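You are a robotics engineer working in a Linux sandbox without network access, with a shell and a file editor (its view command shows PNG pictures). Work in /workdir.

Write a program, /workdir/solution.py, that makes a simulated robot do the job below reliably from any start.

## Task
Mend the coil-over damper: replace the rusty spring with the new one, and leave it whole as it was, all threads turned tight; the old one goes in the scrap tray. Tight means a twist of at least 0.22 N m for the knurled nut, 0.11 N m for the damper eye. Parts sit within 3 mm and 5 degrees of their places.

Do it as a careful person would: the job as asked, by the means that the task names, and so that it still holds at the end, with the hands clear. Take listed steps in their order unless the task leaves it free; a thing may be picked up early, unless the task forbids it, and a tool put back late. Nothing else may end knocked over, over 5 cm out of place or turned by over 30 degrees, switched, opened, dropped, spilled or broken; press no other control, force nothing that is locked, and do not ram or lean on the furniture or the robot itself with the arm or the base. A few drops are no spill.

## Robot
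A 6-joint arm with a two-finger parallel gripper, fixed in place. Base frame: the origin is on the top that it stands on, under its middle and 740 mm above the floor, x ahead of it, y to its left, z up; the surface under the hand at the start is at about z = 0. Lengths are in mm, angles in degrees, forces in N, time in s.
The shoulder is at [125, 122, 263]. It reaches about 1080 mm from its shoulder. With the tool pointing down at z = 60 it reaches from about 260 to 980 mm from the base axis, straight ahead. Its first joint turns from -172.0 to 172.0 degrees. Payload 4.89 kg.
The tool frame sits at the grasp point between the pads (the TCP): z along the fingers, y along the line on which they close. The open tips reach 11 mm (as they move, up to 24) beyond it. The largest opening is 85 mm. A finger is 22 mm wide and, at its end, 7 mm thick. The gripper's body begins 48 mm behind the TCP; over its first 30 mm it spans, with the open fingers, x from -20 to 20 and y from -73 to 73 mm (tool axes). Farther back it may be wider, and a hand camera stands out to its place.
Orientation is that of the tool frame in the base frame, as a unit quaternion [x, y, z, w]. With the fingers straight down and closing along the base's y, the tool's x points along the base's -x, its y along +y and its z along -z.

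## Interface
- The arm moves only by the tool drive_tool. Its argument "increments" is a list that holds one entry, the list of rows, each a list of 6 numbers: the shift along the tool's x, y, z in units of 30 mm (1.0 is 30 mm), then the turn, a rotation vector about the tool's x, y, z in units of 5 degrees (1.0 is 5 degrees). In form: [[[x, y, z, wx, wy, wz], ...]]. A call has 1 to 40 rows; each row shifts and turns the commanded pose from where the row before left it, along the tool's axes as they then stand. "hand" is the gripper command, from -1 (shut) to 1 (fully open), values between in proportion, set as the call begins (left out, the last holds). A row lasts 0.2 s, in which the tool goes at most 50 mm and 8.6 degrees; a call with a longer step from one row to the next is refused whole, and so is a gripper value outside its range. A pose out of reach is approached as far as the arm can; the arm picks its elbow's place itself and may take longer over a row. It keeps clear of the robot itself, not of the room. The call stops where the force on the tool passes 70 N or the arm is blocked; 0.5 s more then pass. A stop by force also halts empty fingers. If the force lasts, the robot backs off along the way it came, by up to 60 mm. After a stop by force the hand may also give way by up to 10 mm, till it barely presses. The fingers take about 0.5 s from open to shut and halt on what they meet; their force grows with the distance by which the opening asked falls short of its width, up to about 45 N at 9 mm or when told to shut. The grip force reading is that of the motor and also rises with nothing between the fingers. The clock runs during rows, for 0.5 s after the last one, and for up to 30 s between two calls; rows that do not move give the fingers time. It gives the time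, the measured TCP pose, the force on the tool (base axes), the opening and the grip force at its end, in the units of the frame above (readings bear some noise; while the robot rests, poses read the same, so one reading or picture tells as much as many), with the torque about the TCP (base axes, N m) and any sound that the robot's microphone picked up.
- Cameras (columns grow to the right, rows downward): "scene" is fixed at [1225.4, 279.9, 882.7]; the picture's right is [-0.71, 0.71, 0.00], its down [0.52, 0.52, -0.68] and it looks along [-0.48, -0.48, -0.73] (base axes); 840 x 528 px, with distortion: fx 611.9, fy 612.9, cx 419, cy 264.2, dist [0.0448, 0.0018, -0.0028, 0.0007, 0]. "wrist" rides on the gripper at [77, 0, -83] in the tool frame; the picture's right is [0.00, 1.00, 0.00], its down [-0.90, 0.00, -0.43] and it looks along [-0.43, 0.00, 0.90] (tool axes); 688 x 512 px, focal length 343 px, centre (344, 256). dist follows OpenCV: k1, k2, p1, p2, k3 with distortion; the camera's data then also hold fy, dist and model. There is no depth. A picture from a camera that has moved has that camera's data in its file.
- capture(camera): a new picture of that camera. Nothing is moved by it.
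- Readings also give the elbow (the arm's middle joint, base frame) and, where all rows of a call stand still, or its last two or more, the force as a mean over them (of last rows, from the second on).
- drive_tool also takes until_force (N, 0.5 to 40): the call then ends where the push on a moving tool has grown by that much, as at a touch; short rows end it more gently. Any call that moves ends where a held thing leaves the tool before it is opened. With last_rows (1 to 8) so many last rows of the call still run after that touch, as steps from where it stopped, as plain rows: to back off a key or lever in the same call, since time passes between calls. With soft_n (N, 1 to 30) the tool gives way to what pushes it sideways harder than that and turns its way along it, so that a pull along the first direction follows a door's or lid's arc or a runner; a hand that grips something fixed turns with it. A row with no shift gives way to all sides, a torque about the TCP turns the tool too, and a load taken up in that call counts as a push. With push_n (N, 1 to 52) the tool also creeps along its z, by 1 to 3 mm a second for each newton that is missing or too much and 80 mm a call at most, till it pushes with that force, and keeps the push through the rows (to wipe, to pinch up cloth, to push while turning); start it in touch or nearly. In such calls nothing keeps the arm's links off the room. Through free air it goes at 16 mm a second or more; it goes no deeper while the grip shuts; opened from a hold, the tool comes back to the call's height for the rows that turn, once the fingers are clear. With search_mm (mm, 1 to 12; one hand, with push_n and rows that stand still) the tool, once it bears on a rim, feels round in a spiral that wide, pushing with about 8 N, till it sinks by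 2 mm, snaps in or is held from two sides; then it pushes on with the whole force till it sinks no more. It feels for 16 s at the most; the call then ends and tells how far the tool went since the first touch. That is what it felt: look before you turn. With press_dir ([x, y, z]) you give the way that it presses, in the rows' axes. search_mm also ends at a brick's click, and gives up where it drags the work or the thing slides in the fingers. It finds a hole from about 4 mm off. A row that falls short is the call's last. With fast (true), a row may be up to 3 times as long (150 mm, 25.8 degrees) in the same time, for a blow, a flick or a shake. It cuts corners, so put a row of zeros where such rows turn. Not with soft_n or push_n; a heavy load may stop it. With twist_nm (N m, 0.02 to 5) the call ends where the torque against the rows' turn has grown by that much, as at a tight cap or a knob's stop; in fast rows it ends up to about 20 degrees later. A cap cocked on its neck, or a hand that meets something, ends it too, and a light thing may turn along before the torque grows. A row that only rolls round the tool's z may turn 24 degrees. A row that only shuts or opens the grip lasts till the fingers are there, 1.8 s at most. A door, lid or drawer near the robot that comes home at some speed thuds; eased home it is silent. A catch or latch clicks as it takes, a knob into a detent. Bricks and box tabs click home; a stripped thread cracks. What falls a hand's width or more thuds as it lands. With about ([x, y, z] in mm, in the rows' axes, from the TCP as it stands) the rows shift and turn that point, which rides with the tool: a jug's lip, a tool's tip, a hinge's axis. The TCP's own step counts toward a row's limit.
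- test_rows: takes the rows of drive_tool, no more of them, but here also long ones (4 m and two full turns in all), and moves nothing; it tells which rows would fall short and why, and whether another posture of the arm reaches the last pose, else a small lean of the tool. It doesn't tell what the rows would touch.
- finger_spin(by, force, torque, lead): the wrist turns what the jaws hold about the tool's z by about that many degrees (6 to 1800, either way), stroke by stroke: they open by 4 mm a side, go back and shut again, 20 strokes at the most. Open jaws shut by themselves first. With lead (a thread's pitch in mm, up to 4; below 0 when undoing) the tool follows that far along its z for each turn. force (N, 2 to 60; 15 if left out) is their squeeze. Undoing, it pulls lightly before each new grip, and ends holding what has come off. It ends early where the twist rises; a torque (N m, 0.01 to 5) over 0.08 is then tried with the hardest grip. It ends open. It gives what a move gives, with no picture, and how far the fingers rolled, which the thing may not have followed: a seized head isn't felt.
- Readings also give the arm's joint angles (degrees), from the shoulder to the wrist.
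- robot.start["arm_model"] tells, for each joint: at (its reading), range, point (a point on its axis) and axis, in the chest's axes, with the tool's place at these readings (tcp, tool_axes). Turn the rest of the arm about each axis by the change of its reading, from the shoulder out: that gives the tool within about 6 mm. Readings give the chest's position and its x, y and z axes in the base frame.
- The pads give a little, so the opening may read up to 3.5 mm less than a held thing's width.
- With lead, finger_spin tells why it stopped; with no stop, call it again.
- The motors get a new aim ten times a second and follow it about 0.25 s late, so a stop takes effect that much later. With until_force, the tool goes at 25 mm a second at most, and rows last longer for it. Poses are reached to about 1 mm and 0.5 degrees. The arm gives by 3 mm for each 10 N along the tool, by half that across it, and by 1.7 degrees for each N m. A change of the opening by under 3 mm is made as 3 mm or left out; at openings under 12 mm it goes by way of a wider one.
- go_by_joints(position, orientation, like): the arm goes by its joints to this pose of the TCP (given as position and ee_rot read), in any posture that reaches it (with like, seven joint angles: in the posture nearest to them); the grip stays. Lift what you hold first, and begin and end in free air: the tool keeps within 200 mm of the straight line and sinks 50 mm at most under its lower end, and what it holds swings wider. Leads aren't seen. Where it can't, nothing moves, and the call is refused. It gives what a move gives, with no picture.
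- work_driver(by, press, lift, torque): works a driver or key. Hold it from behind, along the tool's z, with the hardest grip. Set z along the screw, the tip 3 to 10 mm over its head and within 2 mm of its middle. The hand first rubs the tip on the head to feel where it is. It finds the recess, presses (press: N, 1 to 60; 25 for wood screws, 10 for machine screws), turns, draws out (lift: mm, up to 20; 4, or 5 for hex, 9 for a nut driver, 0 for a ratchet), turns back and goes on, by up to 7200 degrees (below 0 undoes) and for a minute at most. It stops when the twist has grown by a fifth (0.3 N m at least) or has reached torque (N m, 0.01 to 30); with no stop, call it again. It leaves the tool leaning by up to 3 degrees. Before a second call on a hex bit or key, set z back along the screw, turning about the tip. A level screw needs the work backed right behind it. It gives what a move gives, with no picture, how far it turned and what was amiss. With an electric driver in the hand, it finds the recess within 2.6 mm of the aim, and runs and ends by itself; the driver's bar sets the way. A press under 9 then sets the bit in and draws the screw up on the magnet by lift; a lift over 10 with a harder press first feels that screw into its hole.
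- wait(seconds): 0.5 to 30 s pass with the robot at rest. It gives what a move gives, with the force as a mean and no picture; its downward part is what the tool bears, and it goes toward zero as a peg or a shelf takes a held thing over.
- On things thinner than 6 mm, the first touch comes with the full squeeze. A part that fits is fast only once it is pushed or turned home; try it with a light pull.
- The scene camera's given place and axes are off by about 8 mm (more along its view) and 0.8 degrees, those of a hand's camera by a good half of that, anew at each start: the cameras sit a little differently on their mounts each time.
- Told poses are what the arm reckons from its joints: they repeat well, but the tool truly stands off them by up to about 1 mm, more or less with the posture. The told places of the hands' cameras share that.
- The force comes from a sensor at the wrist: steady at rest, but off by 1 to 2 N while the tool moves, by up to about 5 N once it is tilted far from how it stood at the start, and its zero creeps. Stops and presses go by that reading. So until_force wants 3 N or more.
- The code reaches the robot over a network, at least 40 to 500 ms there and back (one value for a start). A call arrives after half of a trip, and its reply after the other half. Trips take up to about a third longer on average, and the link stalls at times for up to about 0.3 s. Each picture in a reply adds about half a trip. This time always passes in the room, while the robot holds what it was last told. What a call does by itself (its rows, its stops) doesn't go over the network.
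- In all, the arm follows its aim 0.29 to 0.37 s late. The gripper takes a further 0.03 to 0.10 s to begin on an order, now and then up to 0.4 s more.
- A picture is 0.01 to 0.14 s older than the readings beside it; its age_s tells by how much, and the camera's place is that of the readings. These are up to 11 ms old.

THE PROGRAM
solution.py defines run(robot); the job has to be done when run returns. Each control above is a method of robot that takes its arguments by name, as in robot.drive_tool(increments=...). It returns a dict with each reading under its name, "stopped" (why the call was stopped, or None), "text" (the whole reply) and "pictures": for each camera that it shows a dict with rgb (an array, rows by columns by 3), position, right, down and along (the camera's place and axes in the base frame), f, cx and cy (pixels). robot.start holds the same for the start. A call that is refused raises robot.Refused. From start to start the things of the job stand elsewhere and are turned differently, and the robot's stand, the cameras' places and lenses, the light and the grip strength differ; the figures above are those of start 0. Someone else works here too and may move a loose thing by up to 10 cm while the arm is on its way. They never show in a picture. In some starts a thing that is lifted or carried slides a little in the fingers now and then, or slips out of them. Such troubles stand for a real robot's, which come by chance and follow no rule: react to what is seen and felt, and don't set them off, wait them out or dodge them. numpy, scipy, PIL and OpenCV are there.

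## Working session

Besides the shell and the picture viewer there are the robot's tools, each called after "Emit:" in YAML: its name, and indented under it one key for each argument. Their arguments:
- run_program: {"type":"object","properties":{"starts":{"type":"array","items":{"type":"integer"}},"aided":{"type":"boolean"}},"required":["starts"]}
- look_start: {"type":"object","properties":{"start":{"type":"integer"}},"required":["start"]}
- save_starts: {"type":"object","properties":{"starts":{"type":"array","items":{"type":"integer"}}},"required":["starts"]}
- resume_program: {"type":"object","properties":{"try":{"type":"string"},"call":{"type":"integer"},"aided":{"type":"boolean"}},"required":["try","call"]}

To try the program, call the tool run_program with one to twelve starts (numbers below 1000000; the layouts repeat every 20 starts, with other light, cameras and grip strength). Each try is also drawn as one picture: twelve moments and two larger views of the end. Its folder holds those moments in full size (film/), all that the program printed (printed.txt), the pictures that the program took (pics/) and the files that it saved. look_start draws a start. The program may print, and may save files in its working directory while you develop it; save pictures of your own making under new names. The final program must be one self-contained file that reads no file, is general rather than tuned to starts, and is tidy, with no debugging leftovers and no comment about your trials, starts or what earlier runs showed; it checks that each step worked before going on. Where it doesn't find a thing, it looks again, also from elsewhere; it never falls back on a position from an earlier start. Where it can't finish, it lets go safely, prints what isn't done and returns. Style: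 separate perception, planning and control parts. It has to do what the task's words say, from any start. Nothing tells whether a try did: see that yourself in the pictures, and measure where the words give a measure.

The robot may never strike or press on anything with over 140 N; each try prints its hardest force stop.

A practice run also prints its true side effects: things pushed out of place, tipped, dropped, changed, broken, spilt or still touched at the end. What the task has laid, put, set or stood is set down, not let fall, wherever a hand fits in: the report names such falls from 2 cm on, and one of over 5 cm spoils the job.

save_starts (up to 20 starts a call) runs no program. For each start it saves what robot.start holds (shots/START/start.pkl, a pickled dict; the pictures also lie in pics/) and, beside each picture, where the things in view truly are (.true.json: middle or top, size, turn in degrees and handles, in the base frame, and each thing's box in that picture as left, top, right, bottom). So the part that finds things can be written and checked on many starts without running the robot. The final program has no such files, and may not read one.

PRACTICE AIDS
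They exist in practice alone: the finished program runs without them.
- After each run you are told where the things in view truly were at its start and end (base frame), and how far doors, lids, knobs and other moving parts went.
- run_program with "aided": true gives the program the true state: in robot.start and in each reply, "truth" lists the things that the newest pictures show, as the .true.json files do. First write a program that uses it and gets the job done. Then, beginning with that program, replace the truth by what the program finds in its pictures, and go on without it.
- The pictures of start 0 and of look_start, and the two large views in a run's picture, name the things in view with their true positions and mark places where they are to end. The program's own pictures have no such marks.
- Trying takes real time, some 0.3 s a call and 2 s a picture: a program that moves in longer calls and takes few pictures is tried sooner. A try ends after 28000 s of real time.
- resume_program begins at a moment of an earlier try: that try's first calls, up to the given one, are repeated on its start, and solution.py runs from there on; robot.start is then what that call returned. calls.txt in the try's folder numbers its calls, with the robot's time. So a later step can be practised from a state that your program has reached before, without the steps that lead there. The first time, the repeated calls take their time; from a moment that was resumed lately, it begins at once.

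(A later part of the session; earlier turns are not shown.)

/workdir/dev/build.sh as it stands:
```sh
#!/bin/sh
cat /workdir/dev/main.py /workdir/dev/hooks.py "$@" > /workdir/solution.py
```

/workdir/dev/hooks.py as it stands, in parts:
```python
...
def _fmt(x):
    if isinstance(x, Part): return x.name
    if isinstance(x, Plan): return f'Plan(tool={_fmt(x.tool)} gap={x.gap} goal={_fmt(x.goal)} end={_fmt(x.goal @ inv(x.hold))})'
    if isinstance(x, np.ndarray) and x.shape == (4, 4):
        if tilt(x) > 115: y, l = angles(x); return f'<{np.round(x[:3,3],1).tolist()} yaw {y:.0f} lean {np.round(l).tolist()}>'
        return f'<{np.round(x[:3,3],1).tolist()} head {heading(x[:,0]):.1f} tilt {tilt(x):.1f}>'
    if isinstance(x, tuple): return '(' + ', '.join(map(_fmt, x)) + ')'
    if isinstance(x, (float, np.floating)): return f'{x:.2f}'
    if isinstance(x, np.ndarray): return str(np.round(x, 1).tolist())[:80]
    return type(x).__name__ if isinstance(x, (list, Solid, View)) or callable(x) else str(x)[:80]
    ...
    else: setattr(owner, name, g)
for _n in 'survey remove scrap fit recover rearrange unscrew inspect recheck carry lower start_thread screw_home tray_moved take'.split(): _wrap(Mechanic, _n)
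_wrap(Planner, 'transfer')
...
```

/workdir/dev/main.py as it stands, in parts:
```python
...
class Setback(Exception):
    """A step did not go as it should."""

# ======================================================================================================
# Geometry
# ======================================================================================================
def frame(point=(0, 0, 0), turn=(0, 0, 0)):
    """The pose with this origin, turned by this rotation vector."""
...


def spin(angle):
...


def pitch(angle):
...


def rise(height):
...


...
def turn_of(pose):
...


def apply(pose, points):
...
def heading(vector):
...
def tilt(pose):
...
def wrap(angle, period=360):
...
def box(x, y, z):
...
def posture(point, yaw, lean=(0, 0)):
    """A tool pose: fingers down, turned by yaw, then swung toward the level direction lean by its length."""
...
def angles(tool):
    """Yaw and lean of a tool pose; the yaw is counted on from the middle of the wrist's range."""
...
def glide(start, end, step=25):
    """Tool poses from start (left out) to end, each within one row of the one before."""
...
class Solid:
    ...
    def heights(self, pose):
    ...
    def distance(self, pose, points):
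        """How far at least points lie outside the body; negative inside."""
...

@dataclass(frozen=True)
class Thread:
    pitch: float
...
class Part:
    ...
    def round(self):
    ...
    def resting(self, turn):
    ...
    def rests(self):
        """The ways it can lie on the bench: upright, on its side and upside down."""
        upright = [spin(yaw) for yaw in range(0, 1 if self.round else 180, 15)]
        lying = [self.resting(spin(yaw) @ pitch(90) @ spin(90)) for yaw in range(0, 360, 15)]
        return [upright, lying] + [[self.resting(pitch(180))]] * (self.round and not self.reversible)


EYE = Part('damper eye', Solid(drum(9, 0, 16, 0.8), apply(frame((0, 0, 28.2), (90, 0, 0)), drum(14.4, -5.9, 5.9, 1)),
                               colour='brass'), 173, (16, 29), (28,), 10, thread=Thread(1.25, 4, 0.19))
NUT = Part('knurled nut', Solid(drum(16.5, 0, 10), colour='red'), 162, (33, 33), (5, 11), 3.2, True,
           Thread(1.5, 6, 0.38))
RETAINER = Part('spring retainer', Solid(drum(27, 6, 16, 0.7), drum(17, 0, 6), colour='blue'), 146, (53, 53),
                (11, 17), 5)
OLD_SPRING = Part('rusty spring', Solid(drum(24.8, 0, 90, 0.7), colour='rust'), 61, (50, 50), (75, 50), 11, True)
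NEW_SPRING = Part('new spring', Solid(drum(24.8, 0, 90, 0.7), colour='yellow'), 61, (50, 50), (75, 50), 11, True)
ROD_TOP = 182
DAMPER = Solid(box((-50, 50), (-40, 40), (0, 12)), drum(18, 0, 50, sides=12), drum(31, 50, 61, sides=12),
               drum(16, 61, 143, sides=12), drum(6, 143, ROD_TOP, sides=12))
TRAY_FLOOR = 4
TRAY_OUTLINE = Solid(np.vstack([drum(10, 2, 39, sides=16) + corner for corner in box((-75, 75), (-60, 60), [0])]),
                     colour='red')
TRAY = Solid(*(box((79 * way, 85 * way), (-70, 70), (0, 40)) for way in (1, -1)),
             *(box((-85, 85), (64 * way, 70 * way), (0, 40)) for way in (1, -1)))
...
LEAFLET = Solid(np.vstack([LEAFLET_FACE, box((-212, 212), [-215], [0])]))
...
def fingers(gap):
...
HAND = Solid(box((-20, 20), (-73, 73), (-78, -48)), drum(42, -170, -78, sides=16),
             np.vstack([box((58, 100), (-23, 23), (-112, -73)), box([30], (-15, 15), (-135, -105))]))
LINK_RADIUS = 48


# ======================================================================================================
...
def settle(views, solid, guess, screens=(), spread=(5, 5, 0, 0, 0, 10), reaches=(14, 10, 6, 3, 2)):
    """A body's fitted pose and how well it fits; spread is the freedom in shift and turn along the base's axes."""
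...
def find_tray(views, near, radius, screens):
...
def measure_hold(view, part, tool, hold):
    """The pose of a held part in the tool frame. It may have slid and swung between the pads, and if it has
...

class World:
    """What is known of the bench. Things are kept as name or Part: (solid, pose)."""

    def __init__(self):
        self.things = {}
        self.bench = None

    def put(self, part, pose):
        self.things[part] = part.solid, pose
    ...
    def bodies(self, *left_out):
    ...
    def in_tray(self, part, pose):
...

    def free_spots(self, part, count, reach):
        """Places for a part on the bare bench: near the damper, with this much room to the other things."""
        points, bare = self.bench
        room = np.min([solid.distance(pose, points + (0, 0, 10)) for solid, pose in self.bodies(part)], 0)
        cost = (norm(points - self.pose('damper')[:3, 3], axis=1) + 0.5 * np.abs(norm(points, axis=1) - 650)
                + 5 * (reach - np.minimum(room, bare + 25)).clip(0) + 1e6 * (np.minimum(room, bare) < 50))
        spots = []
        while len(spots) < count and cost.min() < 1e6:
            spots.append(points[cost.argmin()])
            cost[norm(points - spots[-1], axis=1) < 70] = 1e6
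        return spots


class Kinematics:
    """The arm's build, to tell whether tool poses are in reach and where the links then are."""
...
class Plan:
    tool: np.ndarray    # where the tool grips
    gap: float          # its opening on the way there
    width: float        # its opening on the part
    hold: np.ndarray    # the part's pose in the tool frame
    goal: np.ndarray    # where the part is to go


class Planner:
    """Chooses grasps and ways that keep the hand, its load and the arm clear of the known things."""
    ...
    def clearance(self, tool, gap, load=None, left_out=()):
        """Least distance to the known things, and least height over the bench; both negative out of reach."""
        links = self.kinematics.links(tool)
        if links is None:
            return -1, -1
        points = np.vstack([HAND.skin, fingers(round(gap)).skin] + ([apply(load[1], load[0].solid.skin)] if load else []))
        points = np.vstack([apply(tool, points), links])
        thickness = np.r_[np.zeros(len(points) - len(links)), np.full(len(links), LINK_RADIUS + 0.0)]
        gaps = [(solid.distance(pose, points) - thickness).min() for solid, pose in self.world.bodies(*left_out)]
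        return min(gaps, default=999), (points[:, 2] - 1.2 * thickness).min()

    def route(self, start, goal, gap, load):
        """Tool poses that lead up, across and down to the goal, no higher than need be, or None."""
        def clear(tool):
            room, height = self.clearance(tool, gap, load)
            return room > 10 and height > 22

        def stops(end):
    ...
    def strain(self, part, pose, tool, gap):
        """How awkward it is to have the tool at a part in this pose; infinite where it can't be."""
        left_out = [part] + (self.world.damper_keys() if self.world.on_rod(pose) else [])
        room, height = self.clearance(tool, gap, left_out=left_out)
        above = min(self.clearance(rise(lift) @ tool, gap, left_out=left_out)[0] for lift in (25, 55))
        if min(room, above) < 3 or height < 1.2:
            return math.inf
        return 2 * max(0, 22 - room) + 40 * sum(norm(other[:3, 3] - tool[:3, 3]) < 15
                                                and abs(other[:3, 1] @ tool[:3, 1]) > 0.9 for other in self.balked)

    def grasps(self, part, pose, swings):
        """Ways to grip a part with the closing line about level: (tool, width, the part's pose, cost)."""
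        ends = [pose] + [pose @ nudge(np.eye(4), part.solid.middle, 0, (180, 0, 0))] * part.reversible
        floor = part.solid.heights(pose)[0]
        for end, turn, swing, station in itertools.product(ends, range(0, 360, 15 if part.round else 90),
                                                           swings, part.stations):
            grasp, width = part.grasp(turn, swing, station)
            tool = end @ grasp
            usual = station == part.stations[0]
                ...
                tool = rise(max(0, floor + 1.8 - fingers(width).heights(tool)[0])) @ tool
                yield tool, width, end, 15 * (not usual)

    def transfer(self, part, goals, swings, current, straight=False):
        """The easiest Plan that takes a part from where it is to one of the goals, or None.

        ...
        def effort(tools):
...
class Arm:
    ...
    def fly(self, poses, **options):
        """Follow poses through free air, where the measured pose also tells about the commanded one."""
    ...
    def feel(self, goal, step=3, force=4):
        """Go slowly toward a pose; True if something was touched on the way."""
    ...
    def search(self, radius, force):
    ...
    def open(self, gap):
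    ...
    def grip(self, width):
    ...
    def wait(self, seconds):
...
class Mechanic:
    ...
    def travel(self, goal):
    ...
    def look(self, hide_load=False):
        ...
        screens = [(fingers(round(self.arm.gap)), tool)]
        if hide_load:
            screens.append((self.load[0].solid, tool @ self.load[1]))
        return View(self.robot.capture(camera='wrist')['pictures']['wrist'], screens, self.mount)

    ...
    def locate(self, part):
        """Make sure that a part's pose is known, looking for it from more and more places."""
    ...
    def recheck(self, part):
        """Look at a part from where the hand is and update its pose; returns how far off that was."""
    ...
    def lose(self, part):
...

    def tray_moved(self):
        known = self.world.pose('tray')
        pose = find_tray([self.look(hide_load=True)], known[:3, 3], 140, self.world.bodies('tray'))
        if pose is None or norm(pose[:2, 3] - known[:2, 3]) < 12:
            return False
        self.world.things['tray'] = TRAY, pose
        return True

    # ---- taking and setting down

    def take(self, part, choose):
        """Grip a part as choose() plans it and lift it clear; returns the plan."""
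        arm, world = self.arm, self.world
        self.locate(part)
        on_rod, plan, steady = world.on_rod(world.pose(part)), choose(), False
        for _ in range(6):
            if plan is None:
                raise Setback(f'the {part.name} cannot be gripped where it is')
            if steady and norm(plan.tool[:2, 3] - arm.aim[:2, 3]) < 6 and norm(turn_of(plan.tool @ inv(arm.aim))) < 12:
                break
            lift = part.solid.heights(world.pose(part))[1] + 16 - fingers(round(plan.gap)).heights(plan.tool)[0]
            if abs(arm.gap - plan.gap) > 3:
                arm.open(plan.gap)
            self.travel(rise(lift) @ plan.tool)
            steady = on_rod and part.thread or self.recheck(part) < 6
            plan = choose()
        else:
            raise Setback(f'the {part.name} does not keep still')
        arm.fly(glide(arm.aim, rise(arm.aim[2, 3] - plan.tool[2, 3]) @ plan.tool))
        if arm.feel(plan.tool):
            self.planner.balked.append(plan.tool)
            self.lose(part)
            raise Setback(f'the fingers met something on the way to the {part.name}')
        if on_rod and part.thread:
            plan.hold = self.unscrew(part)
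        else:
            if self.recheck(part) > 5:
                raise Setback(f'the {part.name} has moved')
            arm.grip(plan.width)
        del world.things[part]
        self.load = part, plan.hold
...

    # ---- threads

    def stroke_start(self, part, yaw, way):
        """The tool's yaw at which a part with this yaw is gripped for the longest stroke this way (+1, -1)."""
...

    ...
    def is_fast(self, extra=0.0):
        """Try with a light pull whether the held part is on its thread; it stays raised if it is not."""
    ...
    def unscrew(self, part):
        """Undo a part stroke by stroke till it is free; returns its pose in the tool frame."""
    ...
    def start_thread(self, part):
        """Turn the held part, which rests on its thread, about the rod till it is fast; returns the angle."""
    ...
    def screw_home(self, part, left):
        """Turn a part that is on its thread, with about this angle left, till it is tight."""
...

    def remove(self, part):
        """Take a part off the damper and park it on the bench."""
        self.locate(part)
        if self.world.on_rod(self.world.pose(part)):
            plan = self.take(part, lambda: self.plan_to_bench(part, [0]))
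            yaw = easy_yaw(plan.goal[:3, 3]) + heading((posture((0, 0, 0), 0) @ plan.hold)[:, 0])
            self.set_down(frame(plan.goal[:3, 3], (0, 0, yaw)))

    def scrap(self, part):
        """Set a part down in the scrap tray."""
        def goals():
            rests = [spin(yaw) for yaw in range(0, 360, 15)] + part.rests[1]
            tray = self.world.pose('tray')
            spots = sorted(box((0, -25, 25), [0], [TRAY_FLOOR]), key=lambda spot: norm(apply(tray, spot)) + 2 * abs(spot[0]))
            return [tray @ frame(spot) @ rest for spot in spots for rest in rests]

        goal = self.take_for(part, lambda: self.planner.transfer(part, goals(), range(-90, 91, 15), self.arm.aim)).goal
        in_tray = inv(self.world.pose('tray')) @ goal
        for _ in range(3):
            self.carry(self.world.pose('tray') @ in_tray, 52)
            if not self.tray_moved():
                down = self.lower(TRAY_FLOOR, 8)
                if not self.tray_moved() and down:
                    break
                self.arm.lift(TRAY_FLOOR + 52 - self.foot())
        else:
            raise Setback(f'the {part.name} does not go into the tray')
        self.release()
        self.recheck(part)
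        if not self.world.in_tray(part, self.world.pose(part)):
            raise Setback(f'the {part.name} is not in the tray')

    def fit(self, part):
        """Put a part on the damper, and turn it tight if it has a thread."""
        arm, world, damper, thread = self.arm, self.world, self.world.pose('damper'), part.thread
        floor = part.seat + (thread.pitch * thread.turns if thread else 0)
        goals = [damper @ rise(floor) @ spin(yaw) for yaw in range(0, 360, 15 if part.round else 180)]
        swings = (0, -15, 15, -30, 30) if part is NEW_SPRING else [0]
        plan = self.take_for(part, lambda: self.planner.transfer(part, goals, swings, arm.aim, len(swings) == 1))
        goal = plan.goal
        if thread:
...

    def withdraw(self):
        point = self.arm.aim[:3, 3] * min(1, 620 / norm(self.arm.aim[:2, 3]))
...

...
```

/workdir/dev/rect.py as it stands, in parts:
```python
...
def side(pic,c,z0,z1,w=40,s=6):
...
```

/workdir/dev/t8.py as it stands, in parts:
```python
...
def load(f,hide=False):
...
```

```bash
cd /workdir && python - <<'EOF'
s=open('dev/main.py').read()
def rep(a,b,cnt=1):
    global s
    assert s.count(a)>=1,a
    s=s.replace(a,b)
def between(a,b,new):
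    global s
    i=s.index(a); j=s.index(b,i); s=s[:i]+new+s[j:]

rep("LINK_RADIUS = 48\n","LINK_RADIUS = 48\nSAG = 25    # room to leave under a load, which may slide in the fingers\n")
rep("    hold: np.ndarray    # the part's pose in the tool frame\n    goal: np.ndarray    # where the part is to go\n","    hold: np.ndarray    # the part's pose in the tool frame\n")
between("        points = np.vstack([HAND.skin, fingers(round(gap)).skin] + (","        thickness = ",
'''        points = [apply(tool, HAND.skin), apply(tool, fingers(round(gap)).skin)]
        if load:
            points += [apply(rise(-sag) @ tool @ load[1], load[0].solid.skin) for sag in (0, SAG)]
        points = np.vstack([*points, links])
''')
rep("            return room > 10 and height > 22\n","            return room > 10 and height > 20\n")
rep("for lift in (25, 55))","for lift in (25, 55, 85))")
between("    def transfer(self","# ======================================================================================================\n# Control",
'''    def effort(self, tools):
        """For many tool poses: how far they are from hanging straight down; infinite where they can't be had."""
        wrists = tools[:, :2, 3] - 240 * tools[:, :2, 2]
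        yaws = np.degrees(np.arctan2(-tools[:, 0, 1], tools[:, 1, 1]) - np.arctan2(wrists[:, 1], wrists[:, 0]))
        leans = np.degrees(np.arccos(np.clip(-tools[:, 2, 2], -1, 1)))
        barred = (leans > 61) | (np.abs(tools[:, 2, 1]) > 0.3) | ~self.kinematics.wrists(tools)[-1]
        return np.where(barred, np.inf, 0.08 * np.abs(wrap(yaws + 11)) + leans + leans ** 2 / 200)

    def destination(self, part, hold, width, goals):
        """The easiest of these poses for a held part (earlier ones are preferred) and its cost, or None."""
        tools = np.array(goals) @ inv(hold)
        costs = self.effort(tools) + np.linspace(0, 10, len(goals))
        best, least = None, math.inf
        for index in np.argsort(costs)[:40]:
            if costs[index] >= least:
                break
            cost = costs[index] + self.strain(part, goals[index], tools[index], min(85, width + 16))
            if cost < least:
                best, least = goals[index], cost
        return best, least

    def transfer(self, part, goals, swings, current):
        """The easiest Plan that takes a part from where it is to one of the goals, or None.

        With no swing allowed, as for threads, the tool stays on the part's axis and grips across its y."""
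        options = []
        for tool, width, pose, cost in self.grasps(part, self.world.pose(part), swings):
            if any(swings) or width == part.widths[0]:
                cost += self.effort(tool[None])[0] + 0.04 * norm(turn_of(tool @ inv(current)))
                options.append((cost + self.effort(np.array(goals) @ inv(pose) @ tool).min(), cost, tool, width, pose))
        best, least = None, math.inf
        for bound, cost, tool, width, pose in sorted(options, key=lambda option: option[0]):
            if bound >= least:
                break
            strain, gap = min((self.strain(part, pose, tool, gap) + narrow, gap)
                              for gap, narrow in ((min(85, width + 26), 0), (width + 11, 25)))
            if bound + strain < least:
                total = cost + strain + self.destination(part, inv(tool) @ pose, width, goals)[1]
                if total < least:
                    best, least = Plan(tool, gap, width, inv(tool) @ pose), total
        return best


''')
between("    def tray_moved(self):","    # ---- threads",
'''    def tray_moved(self):
        known = self.world.pose('tray')
        pose = find_tray([self.look(hide_load=True)], known[:3, 3], 140, self.world.bodies('tray'))
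        if pose is None or norm(pose[:2, 3] - known[:2, 3]) < 12:
            return False
        self.world.things['tray'] = TRAY, pose
        return True

    def check_hold(self):
        """See how the held part sits in the fingers."""
        part, before = self.load
        hold = measure_hold(self.look(), part, self.arm.pose, before)
        slide = apply(hold, part.solid.middle) - apply(before, part.solid.middle)
        if norm(slide) > 12:
            self.load = part, frame(slide) @ before
            raise Setback(f'the {part.name} has slid too far in the fingers')
        self.load = part, hold

    # ---- taking and setting down

    def approach(self, part, goals, swings):
        """Hover over a part, ready for a grasp that suits one of the goals; returns the Plan."""
        arm, world, steady = self.arm, self.world, False
        for _ in range(6):
            plan = self.planner.transfer(part, goals, swings, arm.aim)
            if plan is None:
                raise Setback(f'the {part.name} cannot be gripped where it is')
            if steady and norm(plan.tool[:2, 3] - arm.aim[:2, 3]) < 6 and norm(turn_of(plan.tool @ inv(arm.aim))) < 12:
                return plan
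            lift = part.solid.heights(world.pose(part))[1] + 16 - fingers(round(plan.gap)).heights(plan.tool)[0]
            if abs(arm.gap - plan.gap) > 3:
                arm.open(plan.gap)
            self.travel(rise(lift) @ plan.tool)
            steady = part.thread and world.on_rod(world.pose(part)) or self.recheck(part) < 6
        raise Setback(f'the {part.name} does not keep still')

    def take(self, part, goals, swings):
        """Grip a part so that it can go to one of the goals, and lift it clear."""
        arm, world = self.arm, self.world
        plan = self.approach(part, goals, swings)
        on_rod = world.on_rod(world.pose(part))
        arm.fly(glide(arm.aim, rise(arm.aim[2, 3] - plan.tool[2, 3]) @ plan.tool))
        if arm.feel(plan.tool):
            self.planner.balked.append(plan.tool)
            self.lose(part)
            raise Setback(f'the fingers met something on the way to the {part.name}')
        if on_rod and part.thread:
            plan.hold = self.unscrew(part)
        elif self.recheck(part) > 5:
            raise Setback(f'the {part.name} has moved')
        else:
            arm.grip(plan.width)
        del world.things[part]
        self.load = part, plan.hold
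        if not arm.lift(ROD_TOP + 15 - self.foot() if on_rod else 25, step=8):
            raise Setback(f'the {part.name} is caught')
        self.check_hold()

    def choose(self, goals):
        """The easiest of these poses for the held part."""
        goal = self.planner.destination(*self.load, self.arm.gap, goals)[0]
        if goal is None:
            raise Setback(f'the {self.load[0].name} cannot be brought there as it is held')
        return goal

    def carry(self, goal, lift):
        """Bring the held part to hang this far over a pose, allowing for how it sits in the fingers."""
        self.travel(rise(lift + SAG) @ goal @ inv(self.load[1]))
        for _ in range(2):
            self.check_hold()
            self.arm.fly(glide(self.arm.aim, rise(lift) @ goal @ inv(self.load[1]), 8))

    def foot(self):
        part, hold = self.load
        return part.solid.heights(self.arm.pose @ hold)[0]

    def lower(self, floor, slack):
        """Lower the held part till it touches; True if that was about at the floor's height."""
        arm = self.arm
        touched = self.foot() - floor > 8 and arm.feel(rise(floor + 6 - self.foot()) @ arm.aim)
        touched = touched or arm.feel(rise(floor - slack - 3 - self.foot()) @ arm.aim, step=1.2, force=3)
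        return touched and abs(self.foot() - floor) < slack

    def release(self):
        """Open the fingers and rise clear of the part."""
        arm, (part, hold) = self.arm, self.load
        pose, self.load = arm.pose @ hold, None
        self.world.put(part, pose)
        arm.open(min(85, arm.gap + 16))
        top = max(part.solid.heights(pose)[1], ROD_TOP * self.world.on_rod(pose))
        arm.lift(top + 16 - fingers(round(arm.gap)).heights(arm.aim)[0])

    def leave(self, goal):
        """Let go of a part that has touched down at about this pose, and see that it has stayed."""
        part = self.load[0]
        self.release()
        shift = apply(self.world.pose(part), part.solid.middle) - apply(goal, part.solid.middle)
        self.world.put(part, frame((*shift[:2], 0)) @ goal)
        self.recheck(part)

    def set_down(self, goals):
        goal = self.choose(goals)
        self.carry(goal, 16)
        if not self.lower(0, 8):
            self.world.block(goal[:3, 3])
            raise Setback('something is in the way on the bench')
        self.leave(goal)

    def put_aside(self):
        """Set the held part down on free bench as it hangs, by feel alone."""
        arm, (part, hold) = self.arm, self.load
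        if self.world.on_rod(arm.pose @ hold):
            arm.lift(max(0, ROD_TOP + 15 - self.foot()))
        hanging = part.resting(frame(turn=turn_of(arm.pose @ hold)))
        goal = self.choose(self.world.bench_goals(part, [spin(yaw) @ hanging for yaw in YAWS], 110))
        self.travel(rise(16 + SAG) @ goal @ inv(hold))
        if not self.lower(0, SAG):
            self.world.block(goal[:3, 3])
            raise Setback('something is in the way on the bench')
        self.release()
        self.lose(part)

    def rearrange(self, part):
        """Bring a part that lies badly to open bench: upright if that can be done, else on its side."""
        swings = range(-135, 136, 15)
        for rests, room in (([spin(yaw) for yaw in YAWS], 130), (part.rests[1], 150)):
            goals = self.world.bench_goals(part, rests, room)
            if self.planner.transfer(part, goals, swings, self.arm.aim):
                self.take(part, goals, swings)
                return self.set_down(goals)
        raise Setback(f'the {part.name} cannot be gripped where it is')

    def fetch(self, part, goals, swings):
        """Take a part for one of the goals, first rearranging it as often as that needs."""
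        for _ in range(3):
            self.locate(part)
            if self.planner.transfer(part, goals, swings, self.arm.aim):
                break
            self.rearrange(part)
        self.take(part, goals, swings)

''')
between("    def remove(self, part):","    def withdraw(self):",
'''    def remove(self, part):
        """Take a part off the damper and park it on the bench."""
        self.locate(part)
        if self.world.on_rod(self.world.pose(part)):
            goals = self.world.bench_goals(part, [spin(yaw) for yaw in YAWS], 110)
            self.fetch(part, goals, [0])
            self.set_down(goals)

    def scrap(self, part):
        """Set a part down in the scrap tray."""
        world = self.world
        self.fetch(part, world.tray_goals(part), range(-135, 136, 15))
        for _ in range(4):
            goal = self.choose(world.tray_goals(part))
            self.carry(goal, TRAY_RIM + 12)
            if not self.tray_moved():
                if self.lower(TRAY_FLOOR, 8):
                    break
                self.arm.lift(TRAY_RIM + 16 - self.foot())
        else:
            raise Setback(f'the {part.name} does not go into the tray')
        self.leave(goal)
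        self.tray_moved()
        if not world.in_tray(part, world.pose(part)):
            raise Setback(f'the {part.name} is not in the tray')

    def fit(self, part):
        """Put a part on the damper, and turn it tight if it has a thread."""
        arm, world, damper, thread = self.arm, self.world, self.world.pose('damper'), part.thread
        floor = part.seat + (thread.pitch * thread.turns if thread else 0)
        lift = ROD_TOP + 10 - floor
        goals = [damper @ rise(floor) @ spin(yaw) for yaw in (YAWS if part.round else (0, 180))]
        self.fetch(part, goals, (0, -15, 15, -30, 30) if part is NEW_SPRING else [0])
        goal = self.choose(goals)
        if thread:
            self.travel(rise(lift + SAG) @ goal @ inv(self.load[1]))
            turn = self.stroke_start(part, heading(damper[:, 0]), -1) - angles(arm.aim)[0]
            goal = goal @ spin(turn if part.round else 180 * round(turn / 180))
        for _ in range(3):
            self.carry(goal, lift)
            if self.lower(floor, 2.8):
                break
            arm.search(3, 8)
            if self.foot() < floor + 2.8 or self.lower(floor, 2.8):
                break
            arm.lift(ROD_TOP + 10 - self.foot())
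        else:
            raise Setback(f'the {part.name} does not go onto the damper')
        if thread:
            self.screw_home(part, 360 * thread.turns - self.start_thread(part))
        self.release()
        pose, quality = settle([self.look()], part.solid, world.pose(part), world.bodies(part), (1, 1, 3, 0, 0, 5))
        world.put(part, pose)
        if quality < 0.3 or abs(pose[2, 3] - part.seat) > 3.5 or norm(pose[:2, 3] - damper[:2, 3]) > 3:
            self.lose(part)
            raise Setback(f'the {part.name} does not sit as it should')

    def recover(self):
        """After a setback: leave the hand empty and in free air, without letting anything fall."""
        arm = self.arm
        if self.load and arm.width:
            part, hold = self.load
            if part.thread and self.world.on_rod(arm.pose @ hold) and self.foot() < ROD_TOP and self.is_fast():
                return self.release()
            return self.put_aside()
        if self.load:
            self.last_seen[self.load[0]] = arm.pose[:3, 3]
            self.world.things.pop(self.load[0], None)
            self.load = None
            arm.wait(4)
        arm.open(min(85, arm.gap + 12))
        arm.lift(max(0, min(90, 260 - arm.aim[2, 3])))
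        arm.open(85)

''')
rep("        if hide_load:\n","        if hide_load and self.load:\n")
rep("TRAY_FLOOR = 4\n","TRAY_FLOOR, TRAY_RIM = 4, 40\n")
rep("    def free_spots(self, part, count, reach):\n        \"\"\"Places for a part on the bare bench: near the damper, with this much room to the other things.\"\"\"",
"""    def tray_goals(self, part):
        \"\"\"Poses for a part in the tray, upright ones and those near its middle first.\"\"\"
        tray = self.pose('tray')
        return [tray @ frame(spot) @ rest for rests in ([spin(yaw) for yaw in YAWS], part.rests[1])
                for spot in box((0, -25, 25), [0], [TRAY_FLOOR]) for rest in rests]

    def bench_goals(self, part, rests, reach):
        \"\"\"Poses for a part on the bare bench: near the damper, with this much room to the other things.\"\"\"""")
rep("while len(spots) < count and","while len(spots) < 4 and")
rep("        return spots\n","""        if not spots:
            raise Setback('there is no free place on the bench')
        return [frame(spot) @ rest for spot in spots for rest in rests]

    def block(self, point):
        points, bare = self.bench
        bare[norm(points - point, axis=1) < 80] = 0
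""")
rep("class World:","YAWS = range(0, 360, 15)\n\n\nclass World:")
open('dev/main.py','w').write(s)

s=open('dev/hooks.py').read()
rep("gap={x.gap} goal={_fmt(x.goal)} end={_fmt(x.goal @ inv(x.hold))})'","gap={x.gap})'")
rep("tray_moved take'","tray_moved take check_hold put_aside choose'")
open('dev/hooks.py','w').write(s)
EOF
cat > dev/t7.py <<'EOF'
import sys,pickle,time,glob
sys.path.insert(0,'dev')
from main import *
s=pickle.load(open('shots/1/start.pkl','rb'))
K=Kinematics(s); W=World(); P=Planner(W,K)
d=frame((810,-155,0)); W.things['damper']=DAMPER,d; W.things['tray']=TRAY,frame((1030,-155,0)); W.things['leaflet']=LEAFLET,frame((925,-287,0),(0,0,1.5))
W.put(OLD_SPRING,d@rise(61)); W.put(NEW_SPRING,frame((873,-232,0)))
cur=posture((700,0,260),0)
def plan(part,goals,sw):
    t=time.time(); pl=P.transfer(part,goals,sw,cur)
    if pl is None: print(part.name,None,round(time.time()-t,1)); return
    g=P.destination(part,pl.hold,pl.width,goals)[0]
    print(part.name,[(np.round(x[:3,3]).tolist(),round(angles(x)[0]),np.round(angles(x)[1]).tolist()) for x in (pl.tool,g@inv(pl.hold))]+[pl.gap], round(time.time()-t,1))
    return pl,g
SW=range(-135,136,15)
plan(NEW_SPRING,[d@rise(61)@spin(a) for a in range(0,360,15)],(0,-15,15,-30,30))
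pl,g=plan(OLD_SPRING,W.tray_goals(OLD_SPRING),SW)
del W.things[OLD_SPRING]
t=time.time(); r=P.route(rise(136)@pl.tool,rise(77)@g@inv(pl.hold),50,(OLD_SPRING,pl.hold)); print(r and [np.round(x[:3,3]).tolist() for x in r],time.time()-t)
for part in (NEW_SPRING,EYE,NUT,RETAINER):
  for rest in [part.rests[1][k] for k in (0,5,11)]+([part.rests[2][0]] if len(part.rests)>2 else []):
    W.put(part,frame((650,-20,0))@rest)
    plan(part,[frame((680,20,0))@spin(a) for a in range(0,360,15)],SW) or plan(part,[frame((680,20,0))@r for r in part.rests[1]],SW)
    del W.things[part]
print('start 1 case')
W.put(EYE,frame((660,-136,0),(0,0,158))); W.put(NUT,frame((730,-16,0))); W.put(RETAINER,frame((609,-235,0)))
W.put(OLD_SPRING,frame((696,-114,0))@OLD_SPRING.resting(spin(-22)@pitch(90)))
plan(OLD_SPRING,W.tray_goals(OLD_SPRING),SW)
plan(OLD_SPRING,[frame((620,20,0))@spin(a) for a in YAWS],SW)
plan(OLD_SPRING,[frame((620,20,0))@r for r in OLD_SPRING.rests[1]],SW)
EOF
python dev/t7.py
```

```text
new spring [([873.0, -232.0, 85.0], 0, [0.0, 0.0]), ([810.0, -155.0, 146.0], 0, [0.0, 0.0]), 76] 0.2
rusty spring [([808.0, -154.0, 146.0], -15, [14.0, -4.0]), ([1003.0, -154.0, 89.0], -15, [14.0, -4.0]), 76] 0.3
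[[808.0, -154.0, 307.0], [808.0, -154.0, 332.0], [825.0, -154.0, 317.0], [843.0, -154.0, 301.0], [861.0, -154.0, 286.0], [878.0, -154.0, 271.0], [896.0, -154.0, 256.0], [914.0, -154.0, 241.0], [932.0, -154.0, 226.0], [949.0, -154.0, 211.0], [967.0, -154.0, 196.0], [985.0, -154.0, 181.0], [1003.0, -154.0, 166.0], [1003.0, -154.0, 166.0]] 0.05697512626647949
new spring [([613.0, -20.0, 32.0], 0, [45.0, 0.0]), ([687.0, 18.0, 82.0], -15, [-43.0, 12.0]), 76] 0.1
new spring [([660.0, 16.0, 32.0], 75, [-12.0, -43.0]), ([673.0, 22.0, 82.0], -15, [43.0, -12.0]), 76] 0.1
new spring [([614.0, -10.0, 32.0], -15, [43.0, -12.0]), ([680.0, 27.0, 82.0], 90, [-0.0, -45.0]), 76] 0.1
damper eye [([666.0, -20.0, 26.0], 0, [-45.0, -0.0]), ([663.0, 24.0, 38.0], -15, [43.0, -12.0]), 55] 0.1
damper eye [([654.0, -4.0, 26.0], 75, [-12.0, -43.0]), ([663.0, 24.0, 38.0], -15, [43.0, -12.0]), 55] 0.1
damper eye [([634.0, -16.0, 26.0], -15, [43.0, -12.0]), ([680.0, 37.0, 38.0], 90, [-0.0, -45.0]), 55] 0.0
knurled nut [([630.0, -20.0, 31.0], 0, [45.0, 0.0]), ([694.0, 16.0, 25.0], -15, [-43.0, 12.0]), 59] 0.5
knurled nut [([655.0, -1.0, 31.0], 75, [-12.0, -43.0]), ([666.0, 24.0, 25.0], -15, [43.0, -12.0]), 59] 0.7
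knurled nut [([631.0, -15.0, 31.0], -15, [43.0, -12.0]), ([680.0, 34.0, 25.0], 90, [-0.0, -45.0]), 59] 0.5
spring retainer [([664.0, -20.0, 38.0], 0, [-45.0, -0.0]), ([669.0, 23.0, 22.0], -15, [43.0, -12.0]), 79] 0.1
spring retainer [([654.0, -7.0, 38.0], 75, [-12.0, -43.0]), ([669.0, 23.0, 22.0], -15, [43.0, -12.0]), 79] 0.1
spring retainer [([637.0, -16.0, 38.0], -15, [43.0, -12.0]), ([680.0, 31.0, 22.0], 90, [-0.0, -45.0]), 79] 0.1
spring retainer None 0.1
spring retainer [([650.0, -9.0, 24.0], 90, [0.0, -45.0]), ([664.0, 20.0, 38.0], 0, [45.0, -0.0]), 79] 0.1
start 1 case
rusty spring None 0.2
rusty spring None 0.2
rusty spring None 0.1
```

```bash
cd /workdir && cat >> dev/t7.py <<'EOF'
for tool,width,pose,cost in P.grasps(OLD_SPRING,W.pose(OLD_SPRING),SW):
    if tilt(tool)>160:
        pts=apply(tool,np.vstack([HAND.skin,fingers(61).skin]))
        print(np.round(tool[:3,3]),np.round(angles(tool)[1]),round(angles(tool)[0]),np.round(P.clearance(tool,61,left_out=[OLD_SPRING]),1),{getattr(k,'name',k):round(float(s.distance(p,pts).min())) for k,(s,p) in W.things.items()})
EOF
python dev/t7.py | sed -n '/start 1/,$p' | head -40
```

```text
start 1 case
rusty spring None 0.2
rusty spring None 0.2
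rusty spring None 0.1
[ 721. -124.   34.] [14. -6.] -22 [13.2 13.5] {'damper': 13, 'tray': 174, 'leaflet': 100, 'damper eye': 26, 'knurled nut': 40, 'spring retainer': 70, 'rusty spring': 6}
[ 698. -115.   34.] [14. -6.] -22 [ 2.9 13.5] {'damper': 33, 'tray': 199, 'leaflet': 100, 'damper eye': 3, 'knurled nut': 40, 'spring retainer': 64, 'rusty spring': 6}
[ 724. -125.   35.] [ 0. -0.] -22 [14.6 16. ] {'damper': 15, 'tray': 170, 'leaflet': 100, 'damper eye': 30, 'knurled nut': 45, 'spring retainer': 76, 'rusty spring': 6}
[ 701. -116.   35.] [ 0. -0.] -22 [ 4.7 16. ] {'damper': 35, 'tray': 193, 'leaflet': 100, 'damper eye': 5, 'knurled nut': 43, 'spring retainer': 69, 'rusty spring': 6}
[ 726. -126.   34.] [-14.   6.] -22 [-12.6  13.5] {'damper': 0, 'tray': 146, 'leaflet': 100, 'damper eye': 29, 'knurled nut': 45, 'spring retainer': 80, 'rusty spring': 6}
[ 703. -117.   34.] [-14.   6.] -22 [ 5.1 13.5] {'damper': 22, 'tray': 169, 'leaflet': 100, 'damper eye': 5, 'knurled nut': 40, 'spring retainer': 72, 'rusty spring': 6}
[ 726. -126.   34.] [-14.   6.] 158 [-1 -1] {'damper': -12, 'tray': 94, 'leaflet': 100, 'damper eye': 29, 'knurled nut': 45, 'spring retainer': 80, 'rusty spring': 6}
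[ 703. -117.   34.] [-14.   6.] 158 [-1 -1] {'damper': -13, 'tray': 108, 'leaflet': 100, 'damper eye': 5, 'knurled nut': 40, 'spring retainer': 72, 'rusty spring': 6}
[ 724. -125.   35.] [-0. -0.] 158 [-1 -1] {'damper': -8, 'tray': 111, 'leaflet': 100, 'damper eye': 30, 'knurled nut': 45, 'spring retainer': 77, 'rusty spring': 6}
[ 701. -116.   35.] [-0. -0.] 158 [-1 -1] {'damper': 0, 'tray': 133, 'leaflet': 100, 'damper eye': 5, 'knurled nut': 43, 'spring retainer': 68, 'rusty spring': 6}
[ 721. -124.   34.] [14. -6.] 158 [-1 -1] {'damper': 0, 'tray': 143, 'leaflet': 100, 'damper eye': 26, 'knurled nut': 40, 'spring retainer': 70, 'rusty spring': 6}
[ 698. -115.   34.] [14. -6.] 158 [-1 -1] {'damper': 25, 'tray': 164, 'leaflet': 100, 'damper eye': 3, 'knurled nut': 40, 'spring retainer': 65, 'rusty spring': 6}
[ 671. -104.   34.] [-14.   6.] 158 [-1 -1] {'damper': 7, 'tray': 141, 'leaflet': 100, 'damper eye': -4, 'knurled nut': 40, 'spring retainer': 64, 'rusty spring': 6}
[ 694. -113.   34.] [-14.   6.] 158 [-1 -1] {'damper': -14, 'tray': 117, 'leaflet': 100, 'damper eye': -4, 'knurled nut': 40, 'spring retainer': 69, 'rusty spring': 6}
[ 668. -103.   35.] [ 0. -0.] 158 [-1 -1] {'damper': 34, 'tray': 165, 'leaflet': 100, 'damper eye': -4, 'knurled nut': 45, 'spring retainer': 64, 'rusty spring': 6}
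[ 691. -112.   35.] [ 0. -0.] 158 [-1 -1] {'damper': 10, 'tray': 142, 'leaflet': 100, 'damper eye': -4, 'knurled nut': 43, 'spring retainer': 66, 'rusty spring': 6}
[ 666. -102.   34.] [14. -6.] 158 [-1 -1] {'damper': 60, 'tray': 196, 'leaflet': 100, 'damper eye': -4, 'knurled nut': 43, 'spring retainer': 64, 'rusty spring': 6}
[ 689. -111.   34.] [14. -6.] 158 [-1 -1] {'damper': 35, 'tray': 173, 'leaflet': 100, 'damper eye': -4, 'knurled nut': 40, 'spring retainer': 63, 'rusty spring': 6}
[ 666. -102.   34.] [14. -6.] -22 [-3.5 13.5] {'damper': 65, 'tray': 234, 'leaflet': 100, 'damper eye': -4, 'knurled nut': 43, 'spring retainer': 64, 'rusty spring': 6}
[ 689. -111.   34.] [14. -6.] -22 [-3.5 13.5] {'damper': 42, 'tray': 209, 'leaflet': 100, 'damper eye': -4, 'knurled nut': 40, 'spring retainer': 64, 'rusty spring': 6}
[ 668. -103.   35.] [0. 0.] -22 [-3.5 16. ] {'damper': 58, 'tray': 225, 'leaflet': 100, 'damper eye': -4, 'knurled nut': 45, 'spring retainer': 64, 'rusty spring': 6}
[ 691. -112.   35.] [0. 0.] -22 [-3.5 16. ] {'damper': 43, 'tray': 202, 'leaflet': 100, 'damper eye': -4, 'knurled nut': 43, 'spring retainer': 66, 'rusty spring': 6}
[ 671. -104.   34.] [-14.   6.] -22 [-3.5 13.5] {'damper': 49, 'tray': 202, 'leaflet': 100, 'damper eye': -4, 'knurled nut': 40, 'spring retainer': 64, 'rusty spring': 6}
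[ 694. -113.   34.] [-14.   6.] -22 [-3.5 13.5] {'damper': 29, 'tray': 178, 'leaflet': 100, 'damper eye': -4, 'knurled nut': 40, 'spring retainer': 69, 'rusty spring': 6}
```

```bash
cd /workdir && python - <<'EOF'
s=open('dev/main.py').read()
def rep(a,b,cnt=1):
    global s
    assert s.count(a)>=1,a
    s=s.replace(a,b)
rep("""        return [upright, lying] + [[self.resting(pitch(180))]] * (self.round and not self.reversible)
""","""        return [upright, lying] + [[self.resting(pitch(180))]] * (self.round and not self.reversible)

    @cached_property
    def lying(self):
        return [rest @ spin(side) for rest in self.rests[1] for side in (0, 180)]
""")
rep("YAWS = range(0, 360, 15)\n\n\nclass World:","class World:")
rep("@dataclass(frozen=True)\nclass Thread:","UPRIGHT = [spin(yaw) for yaw in range(0, 360, 15)]\n\n\n@dataclass(frozen=True)\nclass Thread:")
rep("[spin(yaw) for yaw in YAWS], part.rests[1])","UPRIGHT, part.lying)")
rep("[spin(yaw) for yaw in YAWS]","UPRIGHT")
rep("(part.rests[1], 150)","(part.lying, 150)")
rep("[spin(yaw) @ hanging for yaw in YAWS]","[turn @ hanging for turn in UPRIGHT]")
rep("goals = [damper @ rise(floor) @ spin(yaw) for yaw in (YAWS if part.round else (0, 180))]","goals = [damper @ rise(floor) @ turn for turn in (UPRIGHT if part.round else (spin(0), spin(180)))]")
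rep("                yield tool, width, end, 15 * (not usual)","                yield tool, width, end @ spin(turn - 90) if part.round else end, 15 * (not usual)")
open('dev/main.py','w').write(s)
s=open('dev/t7.py').read()
s=s[:s.index("for tool,width,pose,cost in P.grasps")].replace("YAWS","range(0,360,15)").replace("for r in part.rests[1]]","for r in part.lying]").replace("OLD_SPRING.rests[1]","OLD_SPRING.lying")
open('dev/t7.py','w').write(s)
EOF
grep -n YAWS dev/main.py; python dev/t7.py | cut -c1-200 | tail -7; dev/build.sh
```

```text
spring retainer [([637.0, -16.0, 38.0], -15, [43.0, -12.0]), ([680.0, 31.0, 22.0], 90, [-0.0, -45.0]), 79] 0.1
spring retainer None 0.1
spring retainer [([661.0, -23.0, 24.0], -15, [-43.0, 12.0]), ([664.0, 20.0, 38.0], 0, [45.0, -0.0]), 79] 0.1
start 1 case
rusty spring [([698.0, -115.0, 34.0], -22, [14.0, -6.0]), ([1007.0, -155.0, 38.0], 0, [15.0, -0.0]), 76] 0.3
rusty spring None 0.2
rusty spring [([724.0, -125.0, 35.0], -22, [0.0, -0.0]), ([650.0, 20.0, 35.0], 0, [0.0, -0.0]), 76] 0.1
```

Emit:
run_program:
  starts: [0,1,8,15]
  aided: true

```text
start 0: the program ran to its end; ended at 661 s after 380 calls; force stops 0; side effects: none; picture: runs/011_start0/film.png
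truly, at the start (base frame, mm): new spring middle [620.0, -234.0, 45.0], turned -122.0 degrees; spring retainer middle [810.0, -155.0, 154.0], turned 180.0 degrees; knurled nut middle [810.0, -155.0, 167.0], turned -180.0 degrees; damper eye middle [810.0, -155.0, 194.0], turned 180.0 degrees; rusty spring middle [810.0, -155.0, 107.0], turned 180.0 degrees; scrap tray top [1030.0, -155.0, 4.0], turned 180.0 degrees
truly, at the end (base frame, mm): new spring middle [810.0, -154.0, 107.0], turned -120.0 degrees; spring retainer middle [810.0, -155.0, 154.0], turned 165.0 degrees; knurled nut middle [810.0, -155.0, 167.0], turned -58.0 degrees; damper eye middle [810.0, -155.0, 194.0], turned -175.0 degrees; rusty spring middle [1009.0, -156.0, 49.0], turned 179.0 degrees; scrap tray top [1030.0, -155.0, 4.0], turned -180.0 degrees
The damper is mended and the rusty spring is in the scrap tray.

start 1: the program ran to its end; ended at 760 s after 393 calls; force stops 0; side effects: none; picture: runs/011_start1/film.png
truly, at the start (base frame, mm): new spring middle [873.0, -232.0, 45.0], turned 87.0 degrees; spring retainer middle [810.0, -155.0, 154.0], turned 180.0 degrees; knurled nut middle [810.0, -155.0, 167.0], turned 180.0 degrees; damper eye middle [810.0, -155.0, 194.0], turned 180.0 degrees; rusty spring middle [810.0, -155.0, 107.0], turned 180.0 degrees; scrap tray top [1030.0, -155.0, 4.0], turned 180.0 degrees
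truly, at the end (base frame, mm): new spring middle [873.0, -232.0, 45.0], turned 87.0 degrees; spring retainer middle [590.0, -254.0, 8.0], turned 165.0 degrees; knurled nut middle [721.0, -5.0, 5.0], turned 129.0 degrees; damper eye middle [650.0, -135.0, 21.0], turned -180.0 degrees; rusty spring middle [810.0, -154.0, 107.0], turned -179.0 degrees; scrap tray top [1030.0, -155.0, 4.0], turned 180.0 degrees
Setback: the part slipped out of the fingers.
Setback: the rusty spring is not to be seen.
Setback: the rusty spring is not to be seen.
Setback: the rusty spring is not to be seen.
Setback: the rusty spring is not to be seen.
Setback: the rusty spring is not to be seen.
Stopped: the rusty spring is not to be seen. Not done: put the rusty spring in the scrap tray; fit the new spring; fit the spring retainer; fit the knurled nut; fit the damper eye.

start 8: the program ran to its end; ended at 685 s after 384 calls; force stops 0; side effects: none; picture: runs/011_start8/film.png
truly, at the start (base frame, mm): new spring middle [265.0, -485.0, 45.0], turned -49.0 degrees; spring retainer middle [463.0, -682.0, 154.0], turned 135.0 degrees; knurled nut middle [463.0, -682.0, 167.0], turned 135.0 degrees; damper eye middle [463.0, -682.0, 194.0], turned 135.0 degrees; rusty spring middle [463.0, -682.0, 107.0], turned 135.0 degrees; scrap tray top [619.0, -838.0, 4.0], turned 135.0 degrees
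truly, at the end (base frame, mm): new spring middle [463.0, -684.0, 107.0], turned -60.0 degrees; spring retainer middle [463.0, -683.0, 154.0], turned 137.0 degrees; knurled nut middle [463.0, -682.0, 167.0], turned -167.0 degrees; damper eye middle [463.0, -682.0, 194.0], turned 141.0 degrees; rusty spring middle [625.0, -841.0, 49.0], turned 165.0 degrees
The damper is mended and the rusty spring is in the scrap tray.

start 15: the program ran to its end; ended at 831 s after 381 calls; force stops 0; side effects: none; picture: runs/011_start15/film.png
truly, at the start (base frame, mm): new spring middle [890.0, -174.0, 45.0], turned 108.0 degrees; spring retainer middle [810.0, -155.0, 154.0], turned 180.0 degrees; knurled nut middle [810.0, -155.0, 167.0], turned 180.0 degrees; damper eye middle [810.0, -155.0, 194.0], turned 180.0 degrees; rusty spring middle [810.0, -155.0, 107.0], turned 180.0 degrees; scrap tray top [1030.0, -155.0, 4.0], turned 180.0 degrees
truly, at the end (base frame, mm): new spring middle [890.0, -174.0, 45.0], turned 108.0 degrees; spring retainer middle [779.0, -5.0, 8.0], turned -179.0 degrees; knurled nut middle [651.0, -15.0, 5.0], turned 133.0 degrees; damper eye middle [650.0, -135.0, 21.0], turned 180.0 degrees; rusty spring middle [812.0, -155.0, 107.0], turned 171.0 degrees; scrap tray top [1030.0, -155.0, 4.0], turned 180.0 degrees; leaflet middle [734.0, -404.0, 133.0], turned -161.0 degrees
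Setback: the part slipped out of the fingers.
Setback: the rusty spring is not to be seen.
Setback: the rusty spring is not to be seen.
Setback: the rusty spring is not to be seen.
Setback: the rusty spring is not to be seen.
Setback: the rusty spring is not to be seen.
Stopped: the rusty spring is not to be seen. Not done: put the rusty spring in the scrap tray; fit the new spring; fit the spring retainer; fit the knurled nut; fit the damper eye.
```

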